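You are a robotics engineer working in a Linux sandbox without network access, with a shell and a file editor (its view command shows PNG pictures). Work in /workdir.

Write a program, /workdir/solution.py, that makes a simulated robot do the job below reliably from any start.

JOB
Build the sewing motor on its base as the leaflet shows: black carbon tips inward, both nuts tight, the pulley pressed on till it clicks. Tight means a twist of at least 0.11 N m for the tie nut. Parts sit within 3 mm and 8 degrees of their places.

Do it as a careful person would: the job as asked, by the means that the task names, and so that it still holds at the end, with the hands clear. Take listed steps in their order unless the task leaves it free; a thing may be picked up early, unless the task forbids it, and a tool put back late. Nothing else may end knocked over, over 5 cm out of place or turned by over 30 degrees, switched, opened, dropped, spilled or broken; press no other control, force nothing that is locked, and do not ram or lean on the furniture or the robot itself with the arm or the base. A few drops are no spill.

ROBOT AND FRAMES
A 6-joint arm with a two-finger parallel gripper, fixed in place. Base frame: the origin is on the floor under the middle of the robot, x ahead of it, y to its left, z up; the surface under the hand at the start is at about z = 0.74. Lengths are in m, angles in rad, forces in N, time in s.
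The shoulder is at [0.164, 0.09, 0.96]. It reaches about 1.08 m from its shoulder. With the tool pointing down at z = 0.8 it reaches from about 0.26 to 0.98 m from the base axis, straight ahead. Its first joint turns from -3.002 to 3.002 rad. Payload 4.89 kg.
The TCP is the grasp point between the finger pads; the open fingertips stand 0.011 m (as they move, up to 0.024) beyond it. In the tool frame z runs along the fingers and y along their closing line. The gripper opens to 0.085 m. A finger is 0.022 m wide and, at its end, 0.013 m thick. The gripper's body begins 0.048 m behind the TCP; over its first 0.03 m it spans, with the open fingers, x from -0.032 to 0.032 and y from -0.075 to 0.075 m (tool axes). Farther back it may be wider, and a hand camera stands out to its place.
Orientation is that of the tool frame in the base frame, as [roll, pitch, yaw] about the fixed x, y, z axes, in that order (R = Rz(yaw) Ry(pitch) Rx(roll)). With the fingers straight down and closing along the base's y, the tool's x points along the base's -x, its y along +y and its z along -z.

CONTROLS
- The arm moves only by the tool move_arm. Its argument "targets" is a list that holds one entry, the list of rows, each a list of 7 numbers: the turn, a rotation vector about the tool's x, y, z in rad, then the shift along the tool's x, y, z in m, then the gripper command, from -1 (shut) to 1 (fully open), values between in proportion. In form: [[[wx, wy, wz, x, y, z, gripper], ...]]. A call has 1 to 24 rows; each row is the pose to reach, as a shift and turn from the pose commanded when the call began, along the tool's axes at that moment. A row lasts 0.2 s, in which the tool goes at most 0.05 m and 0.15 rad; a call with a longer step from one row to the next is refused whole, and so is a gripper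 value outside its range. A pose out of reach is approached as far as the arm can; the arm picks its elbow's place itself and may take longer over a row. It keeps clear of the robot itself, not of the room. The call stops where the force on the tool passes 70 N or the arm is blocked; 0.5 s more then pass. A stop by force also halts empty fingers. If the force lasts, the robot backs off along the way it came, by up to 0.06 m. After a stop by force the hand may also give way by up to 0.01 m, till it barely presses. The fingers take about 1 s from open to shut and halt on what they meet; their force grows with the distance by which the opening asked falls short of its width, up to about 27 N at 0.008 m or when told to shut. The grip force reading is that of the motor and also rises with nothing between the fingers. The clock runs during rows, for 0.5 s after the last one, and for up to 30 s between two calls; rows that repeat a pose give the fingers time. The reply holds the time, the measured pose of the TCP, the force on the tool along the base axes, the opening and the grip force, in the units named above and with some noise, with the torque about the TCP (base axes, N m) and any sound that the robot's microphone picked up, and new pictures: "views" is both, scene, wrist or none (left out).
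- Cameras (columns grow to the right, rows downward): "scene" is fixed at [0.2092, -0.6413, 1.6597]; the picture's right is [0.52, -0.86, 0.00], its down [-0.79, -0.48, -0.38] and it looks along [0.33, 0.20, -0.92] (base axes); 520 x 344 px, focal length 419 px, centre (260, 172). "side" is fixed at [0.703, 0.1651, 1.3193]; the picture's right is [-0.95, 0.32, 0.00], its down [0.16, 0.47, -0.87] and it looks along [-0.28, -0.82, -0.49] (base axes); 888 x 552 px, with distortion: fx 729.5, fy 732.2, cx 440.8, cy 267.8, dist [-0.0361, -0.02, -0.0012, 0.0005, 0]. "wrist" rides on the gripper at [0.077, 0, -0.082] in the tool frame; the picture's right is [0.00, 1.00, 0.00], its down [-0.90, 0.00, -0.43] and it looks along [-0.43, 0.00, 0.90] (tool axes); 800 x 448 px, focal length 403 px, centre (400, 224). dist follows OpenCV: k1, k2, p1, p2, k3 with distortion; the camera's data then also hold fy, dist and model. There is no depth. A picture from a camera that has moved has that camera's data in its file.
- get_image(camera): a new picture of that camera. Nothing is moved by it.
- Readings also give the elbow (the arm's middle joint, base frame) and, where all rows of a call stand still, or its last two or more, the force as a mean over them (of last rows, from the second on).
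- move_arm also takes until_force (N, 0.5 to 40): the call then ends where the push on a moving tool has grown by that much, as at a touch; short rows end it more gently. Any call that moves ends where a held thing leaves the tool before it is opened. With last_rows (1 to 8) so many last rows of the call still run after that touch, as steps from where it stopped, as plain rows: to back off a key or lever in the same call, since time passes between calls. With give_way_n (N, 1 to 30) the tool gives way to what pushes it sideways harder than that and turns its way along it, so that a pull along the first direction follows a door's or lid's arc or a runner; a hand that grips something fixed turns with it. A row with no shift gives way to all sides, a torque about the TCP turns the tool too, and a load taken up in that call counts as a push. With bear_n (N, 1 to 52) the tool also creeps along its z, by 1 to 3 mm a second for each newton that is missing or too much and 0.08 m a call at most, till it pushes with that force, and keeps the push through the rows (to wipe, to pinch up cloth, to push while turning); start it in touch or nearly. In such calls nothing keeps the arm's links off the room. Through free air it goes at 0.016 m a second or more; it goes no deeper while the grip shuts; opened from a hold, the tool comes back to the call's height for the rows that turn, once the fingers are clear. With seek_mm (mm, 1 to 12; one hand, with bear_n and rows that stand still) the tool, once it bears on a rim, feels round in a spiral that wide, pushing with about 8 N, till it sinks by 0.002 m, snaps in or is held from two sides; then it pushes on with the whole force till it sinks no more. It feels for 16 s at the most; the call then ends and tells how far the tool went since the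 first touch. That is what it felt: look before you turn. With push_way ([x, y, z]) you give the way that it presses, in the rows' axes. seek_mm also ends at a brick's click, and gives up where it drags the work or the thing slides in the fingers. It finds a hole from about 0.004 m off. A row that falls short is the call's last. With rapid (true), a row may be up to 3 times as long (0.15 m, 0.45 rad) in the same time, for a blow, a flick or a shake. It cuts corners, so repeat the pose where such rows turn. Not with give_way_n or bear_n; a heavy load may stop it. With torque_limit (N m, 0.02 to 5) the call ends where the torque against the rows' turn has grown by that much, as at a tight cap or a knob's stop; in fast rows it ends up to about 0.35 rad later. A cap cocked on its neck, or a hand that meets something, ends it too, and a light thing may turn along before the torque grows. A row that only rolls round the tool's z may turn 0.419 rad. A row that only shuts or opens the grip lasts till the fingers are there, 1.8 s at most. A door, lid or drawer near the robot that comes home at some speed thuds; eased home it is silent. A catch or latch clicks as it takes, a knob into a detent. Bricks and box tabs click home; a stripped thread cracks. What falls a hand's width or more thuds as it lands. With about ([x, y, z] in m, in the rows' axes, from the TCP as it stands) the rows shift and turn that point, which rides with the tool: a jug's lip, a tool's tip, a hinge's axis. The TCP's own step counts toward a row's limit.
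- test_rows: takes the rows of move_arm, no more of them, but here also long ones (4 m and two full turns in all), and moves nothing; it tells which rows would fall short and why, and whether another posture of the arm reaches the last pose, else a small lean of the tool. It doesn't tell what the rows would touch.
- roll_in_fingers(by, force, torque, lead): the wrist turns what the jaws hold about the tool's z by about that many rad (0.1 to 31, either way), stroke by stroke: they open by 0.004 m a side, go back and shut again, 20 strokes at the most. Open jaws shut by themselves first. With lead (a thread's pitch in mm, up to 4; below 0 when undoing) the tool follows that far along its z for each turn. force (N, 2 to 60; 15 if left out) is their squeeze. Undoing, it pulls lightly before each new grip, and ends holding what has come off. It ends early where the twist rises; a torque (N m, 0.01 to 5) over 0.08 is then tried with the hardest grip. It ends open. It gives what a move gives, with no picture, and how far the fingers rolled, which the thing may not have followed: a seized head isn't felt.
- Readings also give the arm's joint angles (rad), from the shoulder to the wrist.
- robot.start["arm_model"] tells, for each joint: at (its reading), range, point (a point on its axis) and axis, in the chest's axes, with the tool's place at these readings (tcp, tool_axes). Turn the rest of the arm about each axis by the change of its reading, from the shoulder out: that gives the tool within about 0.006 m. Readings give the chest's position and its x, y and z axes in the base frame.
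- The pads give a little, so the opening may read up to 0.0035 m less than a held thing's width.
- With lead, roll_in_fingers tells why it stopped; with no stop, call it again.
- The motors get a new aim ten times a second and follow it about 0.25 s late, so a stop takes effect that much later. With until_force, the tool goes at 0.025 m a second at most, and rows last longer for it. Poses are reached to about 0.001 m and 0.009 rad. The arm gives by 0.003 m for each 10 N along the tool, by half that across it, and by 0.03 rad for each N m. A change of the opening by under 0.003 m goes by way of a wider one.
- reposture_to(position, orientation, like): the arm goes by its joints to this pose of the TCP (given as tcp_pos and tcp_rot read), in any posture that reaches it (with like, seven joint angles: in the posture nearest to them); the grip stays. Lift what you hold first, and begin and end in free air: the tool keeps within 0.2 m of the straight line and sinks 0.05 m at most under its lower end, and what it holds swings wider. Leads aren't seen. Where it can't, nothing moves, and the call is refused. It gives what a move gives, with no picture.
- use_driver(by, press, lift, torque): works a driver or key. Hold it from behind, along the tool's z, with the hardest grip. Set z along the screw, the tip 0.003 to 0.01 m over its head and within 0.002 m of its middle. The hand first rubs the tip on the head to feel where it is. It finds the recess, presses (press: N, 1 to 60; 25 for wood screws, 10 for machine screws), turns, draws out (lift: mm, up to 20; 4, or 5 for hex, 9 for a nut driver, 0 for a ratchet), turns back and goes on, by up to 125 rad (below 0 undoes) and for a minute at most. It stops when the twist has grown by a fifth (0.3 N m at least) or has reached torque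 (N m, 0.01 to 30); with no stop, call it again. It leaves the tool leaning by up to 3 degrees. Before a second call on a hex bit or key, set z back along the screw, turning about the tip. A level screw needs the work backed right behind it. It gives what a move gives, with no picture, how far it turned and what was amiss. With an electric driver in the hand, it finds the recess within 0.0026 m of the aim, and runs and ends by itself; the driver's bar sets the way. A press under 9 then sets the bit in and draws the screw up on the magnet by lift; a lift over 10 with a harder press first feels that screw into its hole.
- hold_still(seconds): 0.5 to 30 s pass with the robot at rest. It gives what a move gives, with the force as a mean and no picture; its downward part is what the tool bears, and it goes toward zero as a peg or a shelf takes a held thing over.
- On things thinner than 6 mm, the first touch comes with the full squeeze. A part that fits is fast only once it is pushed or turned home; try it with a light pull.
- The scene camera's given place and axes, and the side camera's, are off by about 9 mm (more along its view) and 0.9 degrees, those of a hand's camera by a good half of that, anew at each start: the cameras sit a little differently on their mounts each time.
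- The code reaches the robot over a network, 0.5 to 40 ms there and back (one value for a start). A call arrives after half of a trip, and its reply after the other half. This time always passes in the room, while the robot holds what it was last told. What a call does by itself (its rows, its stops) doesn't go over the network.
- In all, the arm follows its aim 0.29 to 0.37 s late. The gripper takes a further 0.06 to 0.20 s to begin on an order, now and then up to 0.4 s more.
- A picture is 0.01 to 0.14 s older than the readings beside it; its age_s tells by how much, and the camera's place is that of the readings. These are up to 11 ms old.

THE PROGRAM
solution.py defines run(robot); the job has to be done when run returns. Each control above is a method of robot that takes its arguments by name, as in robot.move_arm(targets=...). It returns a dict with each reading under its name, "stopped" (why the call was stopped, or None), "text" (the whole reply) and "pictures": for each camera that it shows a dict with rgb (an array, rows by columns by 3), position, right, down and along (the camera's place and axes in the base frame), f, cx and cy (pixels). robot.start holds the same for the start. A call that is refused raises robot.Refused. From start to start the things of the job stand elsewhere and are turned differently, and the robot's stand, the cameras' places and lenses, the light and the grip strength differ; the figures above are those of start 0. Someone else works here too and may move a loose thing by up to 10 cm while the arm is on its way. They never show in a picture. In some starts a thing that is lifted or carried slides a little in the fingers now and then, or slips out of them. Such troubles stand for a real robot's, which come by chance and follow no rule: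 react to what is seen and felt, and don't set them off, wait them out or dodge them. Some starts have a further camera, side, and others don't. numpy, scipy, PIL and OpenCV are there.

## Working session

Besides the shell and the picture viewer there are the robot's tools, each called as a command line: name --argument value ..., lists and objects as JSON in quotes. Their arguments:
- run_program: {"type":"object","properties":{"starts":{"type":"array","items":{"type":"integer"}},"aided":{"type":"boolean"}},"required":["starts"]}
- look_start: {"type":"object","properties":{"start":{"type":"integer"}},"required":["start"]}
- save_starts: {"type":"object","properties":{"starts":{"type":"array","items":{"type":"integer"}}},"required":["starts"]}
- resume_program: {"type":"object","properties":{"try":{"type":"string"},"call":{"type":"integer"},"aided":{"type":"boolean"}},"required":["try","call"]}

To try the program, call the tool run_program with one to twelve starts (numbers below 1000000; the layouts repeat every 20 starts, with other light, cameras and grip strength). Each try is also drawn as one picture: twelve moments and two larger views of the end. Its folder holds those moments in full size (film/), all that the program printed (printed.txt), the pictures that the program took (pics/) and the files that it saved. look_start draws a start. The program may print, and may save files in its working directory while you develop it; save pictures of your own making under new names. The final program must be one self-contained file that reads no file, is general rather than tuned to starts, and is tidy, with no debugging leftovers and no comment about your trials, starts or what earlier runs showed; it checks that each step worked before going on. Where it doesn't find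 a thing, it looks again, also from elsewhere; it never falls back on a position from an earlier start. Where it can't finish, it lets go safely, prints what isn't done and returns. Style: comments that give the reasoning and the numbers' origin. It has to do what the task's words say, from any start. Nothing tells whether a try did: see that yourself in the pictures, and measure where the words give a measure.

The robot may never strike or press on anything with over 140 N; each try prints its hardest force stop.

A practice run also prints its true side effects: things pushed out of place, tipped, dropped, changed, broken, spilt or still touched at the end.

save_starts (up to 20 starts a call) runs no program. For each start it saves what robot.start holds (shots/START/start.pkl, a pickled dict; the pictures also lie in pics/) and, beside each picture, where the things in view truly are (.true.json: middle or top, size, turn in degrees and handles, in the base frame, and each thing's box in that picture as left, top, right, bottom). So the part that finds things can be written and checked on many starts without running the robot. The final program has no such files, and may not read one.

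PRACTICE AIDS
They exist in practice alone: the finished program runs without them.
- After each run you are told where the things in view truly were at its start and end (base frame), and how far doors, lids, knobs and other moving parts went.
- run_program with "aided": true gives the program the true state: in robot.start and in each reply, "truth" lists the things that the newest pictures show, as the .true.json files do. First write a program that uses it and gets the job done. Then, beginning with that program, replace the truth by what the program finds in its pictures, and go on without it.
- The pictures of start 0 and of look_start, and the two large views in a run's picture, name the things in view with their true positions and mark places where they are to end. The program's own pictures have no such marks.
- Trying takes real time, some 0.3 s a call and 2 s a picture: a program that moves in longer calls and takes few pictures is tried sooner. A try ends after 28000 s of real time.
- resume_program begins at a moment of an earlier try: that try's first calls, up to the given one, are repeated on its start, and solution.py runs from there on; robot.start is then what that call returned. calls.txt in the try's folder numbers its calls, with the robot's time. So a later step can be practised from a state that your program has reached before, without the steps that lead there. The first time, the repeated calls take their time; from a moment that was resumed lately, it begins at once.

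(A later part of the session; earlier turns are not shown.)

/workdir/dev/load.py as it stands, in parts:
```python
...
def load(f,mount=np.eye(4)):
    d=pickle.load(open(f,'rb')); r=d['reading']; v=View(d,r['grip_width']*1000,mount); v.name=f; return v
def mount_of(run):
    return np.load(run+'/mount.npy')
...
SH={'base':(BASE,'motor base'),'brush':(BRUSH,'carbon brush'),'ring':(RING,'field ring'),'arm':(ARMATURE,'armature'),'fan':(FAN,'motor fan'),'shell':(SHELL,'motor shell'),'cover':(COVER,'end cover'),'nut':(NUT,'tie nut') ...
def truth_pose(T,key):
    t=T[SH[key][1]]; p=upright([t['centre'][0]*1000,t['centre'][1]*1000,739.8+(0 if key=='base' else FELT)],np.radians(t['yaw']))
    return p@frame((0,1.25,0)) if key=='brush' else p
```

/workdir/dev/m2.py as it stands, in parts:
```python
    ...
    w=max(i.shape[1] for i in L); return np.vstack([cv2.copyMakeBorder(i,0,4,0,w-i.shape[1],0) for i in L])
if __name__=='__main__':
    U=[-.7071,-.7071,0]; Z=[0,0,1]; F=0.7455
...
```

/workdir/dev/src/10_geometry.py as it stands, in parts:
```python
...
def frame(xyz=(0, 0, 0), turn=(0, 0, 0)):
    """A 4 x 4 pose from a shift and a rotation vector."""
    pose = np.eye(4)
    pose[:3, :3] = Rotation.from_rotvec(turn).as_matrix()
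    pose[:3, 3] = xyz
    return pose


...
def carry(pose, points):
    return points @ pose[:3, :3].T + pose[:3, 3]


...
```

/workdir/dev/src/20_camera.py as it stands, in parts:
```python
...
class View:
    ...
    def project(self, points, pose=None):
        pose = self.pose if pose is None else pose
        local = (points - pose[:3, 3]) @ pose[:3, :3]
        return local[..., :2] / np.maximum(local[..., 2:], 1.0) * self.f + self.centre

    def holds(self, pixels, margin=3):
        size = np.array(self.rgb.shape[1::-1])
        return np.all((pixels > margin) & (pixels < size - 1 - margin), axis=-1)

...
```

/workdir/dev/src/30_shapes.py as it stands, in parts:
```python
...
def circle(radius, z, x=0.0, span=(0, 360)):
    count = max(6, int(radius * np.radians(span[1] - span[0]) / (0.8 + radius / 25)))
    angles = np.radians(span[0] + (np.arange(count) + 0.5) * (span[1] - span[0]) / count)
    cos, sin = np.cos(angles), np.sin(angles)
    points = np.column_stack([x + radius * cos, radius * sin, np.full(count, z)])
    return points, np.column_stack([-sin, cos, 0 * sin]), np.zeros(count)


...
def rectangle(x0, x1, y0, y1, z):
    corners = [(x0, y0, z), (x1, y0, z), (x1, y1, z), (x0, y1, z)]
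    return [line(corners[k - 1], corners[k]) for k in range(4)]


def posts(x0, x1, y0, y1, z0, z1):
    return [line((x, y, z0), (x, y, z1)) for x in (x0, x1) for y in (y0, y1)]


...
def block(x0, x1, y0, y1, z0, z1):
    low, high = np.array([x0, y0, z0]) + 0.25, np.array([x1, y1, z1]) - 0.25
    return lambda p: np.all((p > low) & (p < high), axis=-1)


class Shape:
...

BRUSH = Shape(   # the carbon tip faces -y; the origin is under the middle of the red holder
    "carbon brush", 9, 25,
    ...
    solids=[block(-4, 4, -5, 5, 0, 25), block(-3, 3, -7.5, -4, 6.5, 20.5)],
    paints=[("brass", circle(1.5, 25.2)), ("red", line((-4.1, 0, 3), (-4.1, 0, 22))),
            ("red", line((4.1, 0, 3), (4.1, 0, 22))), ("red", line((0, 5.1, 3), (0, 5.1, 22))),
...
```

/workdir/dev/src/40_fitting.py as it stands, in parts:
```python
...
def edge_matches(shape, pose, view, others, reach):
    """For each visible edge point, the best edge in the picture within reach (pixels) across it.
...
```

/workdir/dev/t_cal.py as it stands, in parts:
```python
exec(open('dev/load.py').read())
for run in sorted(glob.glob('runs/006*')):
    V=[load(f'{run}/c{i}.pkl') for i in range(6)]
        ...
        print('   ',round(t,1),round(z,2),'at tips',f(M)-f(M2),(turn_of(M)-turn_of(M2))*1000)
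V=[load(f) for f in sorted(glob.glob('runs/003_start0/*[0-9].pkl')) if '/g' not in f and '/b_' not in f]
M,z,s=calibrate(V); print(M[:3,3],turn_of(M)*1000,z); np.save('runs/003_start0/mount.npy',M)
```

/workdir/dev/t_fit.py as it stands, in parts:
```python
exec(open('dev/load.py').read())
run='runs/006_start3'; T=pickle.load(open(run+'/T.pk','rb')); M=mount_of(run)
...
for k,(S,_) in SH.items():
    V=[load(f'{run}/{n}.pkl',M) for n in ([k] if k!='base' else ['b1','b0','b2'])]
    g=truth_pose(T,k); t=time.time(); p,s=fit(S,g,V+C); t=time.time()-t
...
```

View /workdir/v/a.png

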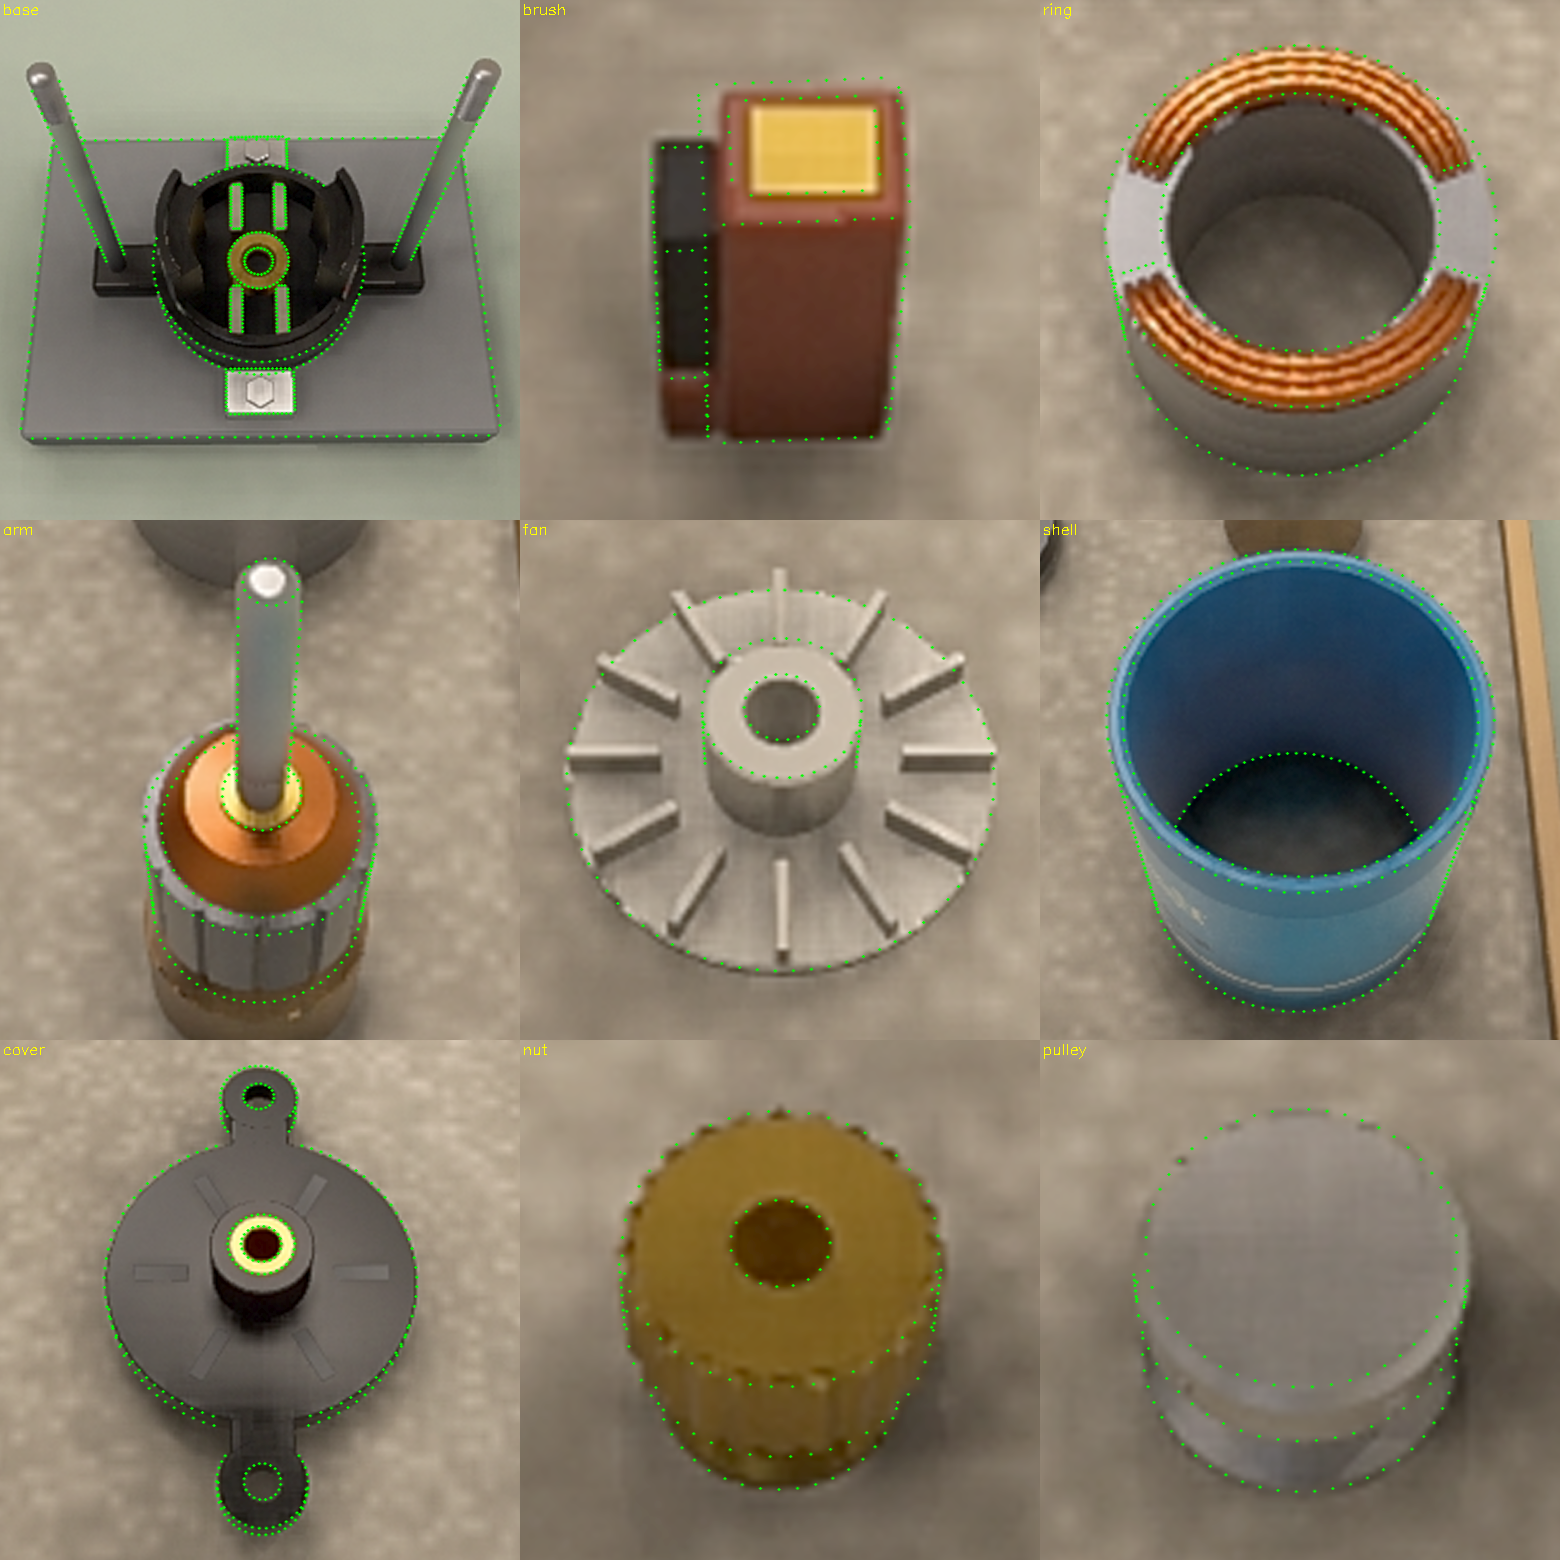

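```bash
cd /workdir; python3 - <<'EOF'
s=open('dev/src/30_shapes.py').read()
a=s.index('BRUSH = Shape('); b=s.index('    paints=[("brass", circle(1.5')
s=s[:a]+'''BRUSH = Shape(   # the carbon tip faces -y; the red holder has a foot under it
    "carbon brush", 9, 25,
    edges=[*rectangle(-3.8, 3.8, -3.4, 6.3, 24.6), *rectangle(-3.8, 3.8, -6.3, 6.3, 0.3),
           *posts(-3.8, 3.8, -3.4, 6.3, 0, 25), *posts(-3.8, 3.8, -6.3, -6.3, 0, 6)[::2],
           *rectangle(-2.6, 2.6, -1.9, 4.9, 25), *rectangle(-3, 3, -6.5, -3.4, 21)[:3],
           *posts(-3, 3, -6.5, -6.5, 6.5, 21)[::2]],
    solids=[block(-3.8, 3.8, -3.4, 6.3, 0, 24.6), block(-3.8, 3.8, -6.3, 0, 0, 6), block(-3, 3, -6.5, 0, 5, 21)],
'''+s[b:]
open('dev/src/30_shapes.py','w').write(s)
s=open('dev/load.py').read()
s=s.replace("return p@frame((0,1.25,0)) if key=='brush' else p","return p")
open('dev/load.py','w').write(s)
EOF
cat > dev/tune.py <<'EOF'
exec(open('dev/load.py').read())
def datasets(k):
    out=[]
    for run in sorted(glob.glob('runs/006*')):
        T=pickle.load(open(run+'/T.pk','rb')); M=mount_of(run)
        N=[f'c{i}' for i in range(1,6)]+'brush nut pulley cover fan ring arm shell b0 b1 b2'.split()
        V=[load(f'{run}/{n}.pkl',M) for n in N]; g=truth_pose(T,k)
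        V=[v for v in V if v.holds(v.project(g[:3,3]),20) and np.linalg.norm(v.eye-g[:3,3])<330]
        out.append([g,V])
    run='runs/003_start0'; M=mount_of(run); T={}
    for t in json.load(open('shots/0/pics/000_scene.true.json'))['things']: T.setdefault(t['name'],t)
    g=truth_pose(T,k); V=[load(f,M) for f in glob.glob(run+'/*.pkl') if '/g' not in f]
    out.append([g,[v for v in V if v.holds(v.project(g[:3,3]),20) and np.linalg.norm(v.eye-g[:3,3])<240]])
    return out
def tune(S,D,iters=5,stray=STANDING):
    G=S.group.max()+1; P0=S.points.copy(); B0=S.bulge.copy(); tot=np.zeros((G,2))
    dirs=np.zeros((len(P0),2,3)); kind=[]
    for g in range(G):
        m=S.group==g; t=S.tangents[m]
        if B0[m][0]!=0: kind.append('flank')
        elif abs(t[0,2])>0.9: kind.append('post'); dirs[m,0]=[1,0,0]; dirs[m,1]=[0,1,0]
        else:
            kind.append('circle' if np.ptp(t,axis=0).max()>1e-6 else 'line'); n=np.c_[t[:,1],-t[:,0],0*t[:,0]]
            if kind[-1]=='line': n=n*np.sign(n[0]@(np.array([1,1.1,0])))
            dirs[m,0]=n; dirs[m,1]=[0,0,1]
    for it in range(iters):
        rows=[]; sup=[]
        for d in D:
            d[0],s=fit(S,d[0],d[1],stray,reaches=(3,1.5,1.2) if it else (7,4,2,1.2)); p=d[0]; sup.append(s)
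            for v in d[1]:
                pts,n,f,c,idx=edge_matches(S,p,v,(),2.0 if it<3 else 1.5)
                if not len(idx): continue
                e=lambda q:np.sum(v.project(carry(p,q))*n,1)
                dd=dirs[idx].copy(); fl=B0[idx]!=0
                r=pts[fl]-S.points[idx][fl]; dd[fl,0]=r/np.linalg.norm(r,axis=1,keepdims=True)
                rows.append(np.c_[S.group[idx],f-e(pts),e(pts+dd[:,0]*.1)*10-e(pts)*10,e(pts+dd[:,1]*.1)*10-e(pts)*10,c])
        R=np.vstack(rows); info=[]
        for g in range(G):
            r=R[R[:,0]==g]; x=np.zeros(2)
            for _ in range(6):
                w=r[:,4]/(1+((r[:,1]-r[:,2:4]@x)/0.5)**2)**2
                x=np.linalg.solve(r[:,2:4].T*w@r[:,2:4]+np.eye(2)*5,r[:,2:4].T*w@r[:,1])
            tot[g]+=x; m=S.group==g
            if kind[g]=='flank': S.bulge[m]=B0[m]+np.sign(B0[m])*tot[g,0]
            else: S.points[m]=P0[m]+dirs[m,0]*tot[g,0]+dirs[m,1]*tot[g,1]
            info.append((len(r),np.mean(r[:,4]*np.exp(-((r[:,1]-r[:,2:4]@x)/.9)**2)) if len(r) else 0))
    print('==',S.name,'support',np.round(np.mean(sup),2))
    for g in range(G):
        m=S.group==g; q=S.points[m]; q0=P0[m]
        if kind[g]=='circle':
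            c=np.linalg.lstsq(np.c_[2*q[:,:2],np.ones(len(q))],(q[:,:2]**2).sum(1),rcond=None)[0]; r=np.sqrt(c[2]+c[:2]@c[:2])
            txt=f'x={c[0]:.0f} r {r-tot[g,0]:.1f}->{r:.2f} z {q0[0,2]:.1f}->{q[0,2]:.2f}'
        elif kind[g]=='flank': txt=f'r {B0[m][0]:.1f}->{S.bulge[m][0]:.2f}'
        else: txt=f'mid {q0.mean(0)}->{q.mean(0)}'
        print(' ',kind[g],txt,f'q={info[g][1]:.2f}')
if __name__=='__main__':
    for k in sys.argv[1:]: tune(SH[k][0],datasets(k))
EOF
(python3 dev/tune.py base nut pulley > /tmp/t1 &  python3 dev/tune.py brush ring arm fan shell cover > /tmp/t2; wait); cat /tmp/t1 /tmp/t2
```

```text
== motor base support 0.77
  line mid [-62.   -0.   13.6]->[-62.39  -0.    13.08] q=0.75
  line mid [ -0.  -44.   13.6]->[ -0.   -43.99  13.82] q=0.67
  line mid [62.   0.  13.6]->[61.63  0.   14.79] q=0.72
  line mid [ 0.  44.  13.6]->[ 0.   43.81 14.39] q=0.82
  circle x=-0 r 8.0->7.96 z 26.0->26.43 q=0.89
  circle x=-0 r 3.8->3.70 z 25.0->23.36 q=0.52
  circle x=-0 r 28.0->27.90 z 14.3->15.54 q=0.75
  circle x=-0 r 28.0->27.92 z 27.5->28.90 q=0.62
  line mid [-8.6 34.1 22.3]->[-8.35 34.1  21.56] q=0.78
  line mid [-0.  28.4 22.3]->[-0.   28.61 22.52] q=0.88
  line mid [ 8.6 34.1 22.3]->[ 8.37 34.1  21.91] q=0.76
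  line mid [ 0.  39.8 22.3]->[ 0.   38.99 23.35] q=0.77
  line mid [ 4.4 14.7 28.3]->[ 4.51 14.7  27.77] q=0.86
  line mid [ 5.9  8.1 28.3]->[ 5.9   8.02 28.14] q=0.86
  line mid [ 7.4 14.7 28.3]->[ 7.57 14.7  28.07] q=0.88
  line mid [ 5.9 21.3 28.3]->[ 5.9  21.79 28.53] q=0.87
  line mid [-7.4 14.7 28.3]->[-7.5  14.7  28.21] q=0.85
  line mid [-5.9  8.1 28.3]->[-5.9   8.01 28.13] q=0.83
  line mid [-4.4 14.7 28.3]->[-4.5  14.7  27.82] q=0.85
  line mid [-5.9 21.3 28.3]->[-5.9 21.7 28.6] q=0.80
  flank r 2.5->2.41 q=0.81
  flank r -2.5->-2.31 q=0.00
  line mid [ -8.6 -34.1  22.3]->[ -8.38 -34.1   21.56] q=0.80
  line mid [ -0.  -28.4  22.3]->[ -0.   -28.72  22.24] q=0.86
  line mid [  8.6 -34.1  22.3]->[  8.31 -34.1   21.92] q=0.77
  line mid [  0.  -39.8  22.3]->[  0.   -39.28  22.44] q=0.81
  line mid [  4.4 -14.7  28.3]->[  4.44 -14.7   27.94] q=0.83
  line mid [ 5.9 -8.1 28.3]->[ 5.9  -8.14 28.23] q=0.85
  line mid [  7.4 -14.7  28.3]->[  7.51 -14.7   28.24] q=0.86
  line mid [  5.9 -21.3  28.3]->[  5.9 -21.8  28.3] q=0.82
  line mid [ -7.4 -14.7  28.3]->[ -7.51 -14.7   28.16] q=0.86
  line mid [-5.9 -8.1 28.3]->[-5.9  -8.14 28.31] q=0.87
  line mid [ -4.4 -14.7  28.3]->[ -4.48 -14.7   27.97] q=0.87
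  line mid [ -5.9 -21.3  28.3]->[ -5.9  -21.85  28.32] q=0.79
  flank r 2.5->2.09 q=0.00
  flank r -2.5->-2.33 q=0.70
== tie nut support 0.68
  circle x=0 r 8.9->9.04 z 16.7->16.31 q=0.57
  circle x=0 r 2.8->2.71 z 17.0->17.04 q=0.82
  circle x=-0 r 9.0->9.18 z 8.0->8.90 q=0.63
  circle x=-0 r 7.5->7.48 z 0.3->0.15 q=0.76
  flank r 9.1->9.20 q=0.84
  flank r -9.1->-9.24 q=0.80
== belt pulley support 0.62
  circle x=-0 r 10.1->10.04 z 16.0->15.90 q=0.68
  circle x=0 r 11.0->10.96 z 9.3->9.90 q=0.56
  circle x=0 r 11.0->11.05 z 0.3->0.08 q=0.60
  flank r 11.0->10.92 q=0.49
  flank r -11.0->-11.00 q=0.50
== carbon brush support 0.71
  line mid [-3.8   1.45 24.6 ]->[-3.78  1.45 24.52] q=0.77
  line mid [-0.  -3.4 24.6]->[-0.   -3.15 24.46] q=0.74
  line mid [ 3.8   1.45 24.6 ]->[ 3.77  1.45 24.67] q=0.70
  line mid [ 0.   6.3 24.6]->[ 0.    5.95 24.63] q=0.62
  line mid [-3.8  0.   0.3]->[-3.65  0.    0.35] q=0.83
  line mid [-0.  -6.3  0.3]->[-0.   -6.55  0.75] q=0.79
  line mid [ 3.8 -0.   0.3]->[ 3.92 -0.    0.54] q=0.79
  line mid [0.  6.3 0.3]->[0.   5.88 0.37] q=0.87
  post mid [-3.8 -3.4 12.5]->[-3.5  -3.23 12.5 ] q=0.66
  post mid [-3.8  6.3 12.5]->[-3.35  5.97 12.5 ] q=0.80
  post mid [ 3.8 -3.4 12.5]->[ 3.97 -3.09 12.5 ] q=0.59
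  post mid [ 3.8  6.3 12.5]->[ 3.46  5.91 12.5 ] q=0.70
  post mid [-3.8 -6.3  3. ]->[-3.4  -6.29  3.  ] q=0.87
  post mid [ 3.8 -6.3  3. ]->[ 3.29 -6.44  3.  ] q=0.74
  line mid [-2.6  1.5 25. ]->[-2.32  1.5  25.21] q=0.57
  line mid [ 0.  -1.9 25. ]->[ 0.   -1.51 24.96] q=0.62
  line mid [ 2.6  1.5 25. ]->[ 2.42  1.5  25.25] q=0.66
  line mid [-0.   4.9 25. ]->[-0.    4.62 25.65] q=0.60
  line mid [-3.   -4.95 21.  ]->[-2.82 -4.95 21.57] q=0.70
  line mid [-0.  -6.5 21. ]->[-0.   -6.42 21.57] q=0.77
  line mid [ 3.   -4.95 21.  ]->[ 2.85 -4.95 21.66] q=0.59
  post mid [-3.   -6.5  13.75]->[-2.66 -6.31 13.75] q=0.86
  post mid [ 3.   -6.5  13.75]->[ 2.71 -6.38 13.75] q=0.68
== field ring support 0.58
  circle x=-0 r 22.0->21.74 z 28.0->27.50 q=0.51
  circle x=0 r 15.7->15.85 z 28.0->27.23 q=0.57
  circle x=-0 r 22.0->22.00 z 0.0->0.99 q=0.72
  flank r 22.0->21.86 q=0.53
  flank r -22.0->-21.88 q=0.71
  line mid [ 6.5 17.9 28.5]->[ 6.65 17.84 28.41] q=0.40
  line mid [  6.5 -17.9  28.5]->[  6.15 -18.03  28.68] q=0.42
  line mid [-6.5 17.9 28.5]->[-7.09 17.68 26.97] q=0.72
  line mid [ -6.5 -17.9  28.5]->[ -6.02 -18.08  26.7 ] q=0.00
== armature support 0.65
  flank r 3.0->2.95 q=0.75
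  flank r -3.0->-2.99 q=0.75
  circle x=0 r 2.6->2.01 z 106.4->106.88 q=0.52
  circle x=-0 r 4.7->4.76 z 61.0->61.73 q=0.65
  circle x=0 r 14.5->14.45 z 52.0->53.83 q=0.62
  circle x=0 r 12.3->12.67 z 52.2->54.13 q=0.66
  circle x=-0 r 14.5->13.46 z 26.0->26.73 q=0.44
  flank r 14.5->14.44 q=0.71
  flank r -14.5->-14.38 q=0.71
== motor fan support 0.73
  circle x=0 r 7.0->6.87 z 13.0->12.53 q=0.77
  circle x=-0 r 3.3->3.19 z 13.0->12.89 q=0.86
  circle x=-0 r 20.0->19.84 z 0.6->1.63 q=0.69
  flank r 7.0->6.92 q=0.66
  flank r -7.0->-6.87 q=0.64
== motor shell support 0.69
  circle x=-0 r 28.0->27.84 z 68.0->67.60 q=0.69
  circle x=-0 r 25.7->25.50 z 68.0->66.87 q=0.77
  circle x=-0 r 28.0->27.98 z 0.0->0.55 q=0.71
  circle x=0 r 25.7->25.55 z 0.0->0.93 q=0.69
  flank r 28.0->28.21 q=0.63
  flank r -28.0->-28.19 q=0.55
== end cover support 0.71
  circle x=-0 r 5.7->5.48 z 21.0->21.04 q=0.83
  circle x=0 r 3.4->3.19 z 21.0->21.16 q=0.85
  circle x=0 r 28.0->27.89 z 9.7->9.52 q=0.63
  circle x=0 r 28.0->27.88 z 4.3->4.21 q=0.56
  circle x=38 r 7.5->7.46 z 9.7->9.33 q=0.70
  circle x=38 r 7.5->7.37 z 4.3->4.37 q=0.74
  circle x=38 r 3.0->3.05 z 10.0->9.77 q=0.68
  circle x=-0 r 28.0->27.77 z 9.7->9.60 q=0.75
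  circle x=-0 r 28.0->28.00 z 4.3->4.53 q=0.69
  circle x=-38 r 7.5->7.35 z 9.7->9.52 q=0.65
  circle x=-38 r 7.5->7.26 z 4.3->4.14 q=0.73
  circle x=-38 r 3.0->3.04 z 10.0->9.91 q=0.70
```

```bash
cd /workdir && ls . dev dev/src runs && cat dev/src/10_geometry.py dev/src/20_camera.py
```

```text
.:
dev
pics
runs
shots
solution.py
start0
v

dev:
ba0.py
cal0.npy
e1.py
e2.py
e3.py
e4.py
e5.py
geo.py
lib0.py
load.py
m1.py
m2.py
mont.py
src
t_cal.py
t_cal2.py
t_cal3.py
t_cal4.py
t_fit.py
tune.py

dev/src:
10_geometry.py
20_camera.py
30_shapes.py
40_fitting.py

runs:
002_start0
003_start0
004_start0
005_start0
006_start1
006_start13
006_start17
006_start18
006_start3
006_start5
006_start8
006_start9
import itertools

import cv2
import numpy as np
from scipy.ndimage import maximum_filter
from scipy.optimize import least_squares
from scipy.spatial.transform import Rotation

BENCH_Z = 740.0  # the bench top, as the task gives it
FELT = 5.5       # the tray's felt lies this far above the bench
QUARTER = np.pi / 2


# ---------------------------------------------------------------- frames

def frame(xyz=(0, 0, 0), turn=(0, 0, 0)):
    """A 4 x 4 pose from a shift and a rotation vector."""
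    pose = np.eye(4)
    pose[:3, :3] = Rotation.from_rotvec(turn).as_matrix()
    pose[:3, 3] = xyz
    return pose


def upright(xyz, yaw=0.0):
    return frame(xyz, (0, 0, yaw))


def inverse(pose):
    return np.linalg.inv(pose)


def carry(pose, points):
    return points @ pose[:3, :3].T + pose[:3, 3]


def shifted(pose, by):
    return frame(by) @ pose


def turn_of(pose):
    return Rotation.from_matrix(pose[:3, :3]).as_rotvec()


def yaw_of(pose):
    return np.arctan2(pose[1, 0], pose[0, 0])


def lean_of(pose):
    return np.arccos(np.clip(pose[2, 2], -1, 1))


def wrapped(angle, period=2 * np.pi):
    return (angle + period / 2) % period - period / 2


def gap(a, b):
    """The level distance between two poses."""
    return np.linalg.norm(a[:2, 3] - b[:2, 3])


def hand_down(xyz, heading, swing=0.0):
    """Fingers down with the camera looking along the heading; swing tips the fingers that way."""
    return upright(xyz, heading) @ frame(turn=(0, np.pi - swing, 0))


def heading_of(hand):
    return np.arctan2(-hand[0, 1], hand[1, 1])


def tip_reach(opening):
    """How far the fingertips stand beyond the TCP. They swing on 57 mm links, from the
    task's 11 mm when open to its 24 mm when shut."""
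    return 24.25 - 57.15 + np.sqrt(57.15 ** 2 - (opening / 2 - 5.9) ** 2)


# ---------------------------------------------------------------- the hand camera

CAMERA_IN_HAND = frame((76.9, 0, -81.0), Rotation.from_euler("xyz", (-0.445, 0, QUARTER)).as_rotvec())


class View:
    """A picture with its camera's pose, corrected for the error of the mount."""

    def __init__(self, picture, opening, mount):
        self.rgb = np.asarray(picture["rgb"], np.uint8)
        self.f = np.array([picture["f"], picture.get("fy", picture["f"])], float)
        self.centre = np.array([picture["cx"], picture["cy"]], float) - 0.5
        if picture.get("dist") is not None:
            lens = np.array([[self.f[0], 0, self.centre[0]], [0, self.f[1], self.centre[1]], [0, 0, 1]])
            self.rgb = cv2.undistort(self.rgb, lens, np.asarray(picture["dist"], float))
        axes = np.column_stack([picture["right"], picture["down"], picture["along"]])
        self.given = frame(1000 * np.asarray(picture["position"]), Rotation.from_matrix(axes).as_rotvec())
        self.pose = self.given @ mount
        self.hand, self.opening = self.given @ inverse(CAMERA_IN_HAND), opening
        # The root evens out contrast, so that edges on the black parts count too.
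        self.tone = cv2.GaussianBlur((self.rgb.astype(np.float32) / 255) ** 0.7, (0, 0), 0.6)

    @property
    def eye(self):
        return self.pose[:3, 3]

    def project(self, points, pose=None):
        pose = self.pose if pose is None else pose
        local = (points - pose[:3, 3]) @ pose[:3, :3]
        return local[..., :2] / np.maximum(local[..., 2:], 1.0) * self.f + self.centre

    def holds(self, pixels, margin=3):
        size = np.array(self.rgb.shape[1::-1])
        return np.all((pixels > margin) & (pixels < size - 1 - margin), axis=-1)

    def hidden_by_hand(self, points):
        """Whether the line of sight to each point runs through a finger or its links."""
        eye = carry(inverse(self.hand), self.eye)
        ray = carry(inverse(self.hand), points) - eye
        tip, half = tip_reach(self.opening), self.opening / 2
        # A finger is 22 mm wide and 13 thick; the wider links begin 33 mm behind its tip.
        blocks = [((-11.5, half + 0.3, -60), (11.5, half + 15, tip + 0.5)),
                  ((-20, half + 2, -90), (20, 76, tip - 33)),
                  ((-33, -1, -120), (33, 76, -48))]
        hidden = np.zeros(points.shape[:-1], bool)
        for (low, high), side in itertools.product(blocks, ((1, 1, 1), (1, -1, 1))):
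            ends = np.stack([(np.multiply(corner, side) - eye) / (ray + 1e-9) for corner in (low, high)])
            enter, leave = ends.min(0).max(-1), ends.max(0).min(-1)
            hidden |= (enter < leave) & (enter < 1) & (leave > 0)
        return hidden

    def on_level(self, pixels, z, pose):
        """Where the rays through these pixels meet the level z."""
        way = np.column_stack([(pixels - self.centre) / self.f, np.ones(len(pixels))]) @ pose[:3, :3].T
        return pose[:3, 3] + way * ((z - pose[2, 3]) / way[:, 2:])


def sample(image, pixels):
    """Bilinear samples at a two-dimensional array of pixels."""
    pixels = pixels.astype(np.float32)
    return cv2.remap(image, pixels[..., 0], pixels[..., 1], cv2.INTER_LINEAR, borderMode=cv2.BORDER_REPLICATE)


def shared_specks(views):
    """For each two pictures, the pixels of the felt's specks that show in both."""
    sift = cv2.SIFT_create(2500, contrastThreshold=0.008)
    specks = []
    for view in views:
        keys, marks = sift.detectAndCompute(cv2.cvtColor(view.rgb, cv2.COLOR_RGB2GRAY), None)
        # SIFT doubles the picture first, which puts its points a quarter pixel too far on.
        specks.append((np.array([key.pt for key in keys]) - 0.25, marks))
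    pairs = []
    for i, j in itertools.combinations(range(len(views)), 2):
        if min(len(specks[i][0]), len(specks[j][0])) < 20:
            continue
        matches = [m for m, second in cv2.BFMatcher().knnMatch(specks[i][1], specks[j][1], k=2)
                   if m.distance < 0.75 * second.distance]
        if len(matches) < 20:
            continue
        here, there = specks[i][0][[m.queryIdx for m in matches]], specks[j][0][[m.trainIdx for m in matches]]
        # The fingers ride with the camera and the floor is far off: keep what lies near the
        # felt's level, and of that the largest set on one plane.
        apart = (views[i].on_level(here, BENCH_Z + FELT, views[i].given)
                 - views[j].on_level(there, BENCH_Z + FELT, views[j].given))
        near = np.flatnonzero(np.linalg.norm(apart, axis=1) < 35)
        if len(near) < 20:
            continue
        _, flat = cv2.findHomography(here[near], there[near], cv2.RANSAC, 0.8)
        keep = near[flat.ravel() > 0]
        if len(keep) >= 20:
            keep = keep[np.linspace(0, len(keep) - 1, min(len(keep), 80)).astype(int)]
            pairs.append((i, j, here[keep], there[keep]))
    return pairs


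def calibrate(views):
    """The error of the camera's mount, from pictures of the felt with the hand turned and tipped.

    A speck falls on the same spot of the felt from every side only if the mount is right.
    Returns the correction, the bench's height and the median miss in pixels."""
    pairs = shared_specks(views)
    if len({k for pair in pairs for k in pair[:2]}) < 5:
        return np.eye(4), BENCH_Z, np.inf

    def misses(x):
        mount, own = frame(x[:3], x[3:6] / 1000), x[7:].reshape(-1, 6)
        poses = [view.given @ mount @ frame(d[:3], d[3:] / 1000) for view, d in zip(views, own)]
        return np.concatenate([
            (views[j].project(views[i].on_level(here, BENCH_Z + FELT + x[6], poses[i]), poses[j]) - there).ravel()
            for i, j, here, there in pairs])

    def costs(x):
        # A speck may be off by 0.3 pixels and each picture's own pose by 0.12 mm and 0.6 mrad;
        # the task gives 5 mm and 9 mrad for the mount.
        miss = misses(x) / 0.3
        own = x[7:].reshape(-1, 6) / np.repeat([0.12, 0.6], 3)
        return np.concatenate([miss / (1 + (miss / 2) ** 2) ** 0.25, own.ravel(), x[:7] / (5, 5, 5, 9, 9, 9, 2)])

    x = least_squares(costs, np.zeros(7 + 6 * len(views)), max_nfev=30).x
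    return frame(x[:3], x[3:6] / 1000), BENCH_Z + x[6], np.median(np.abs(misses(x)))
```

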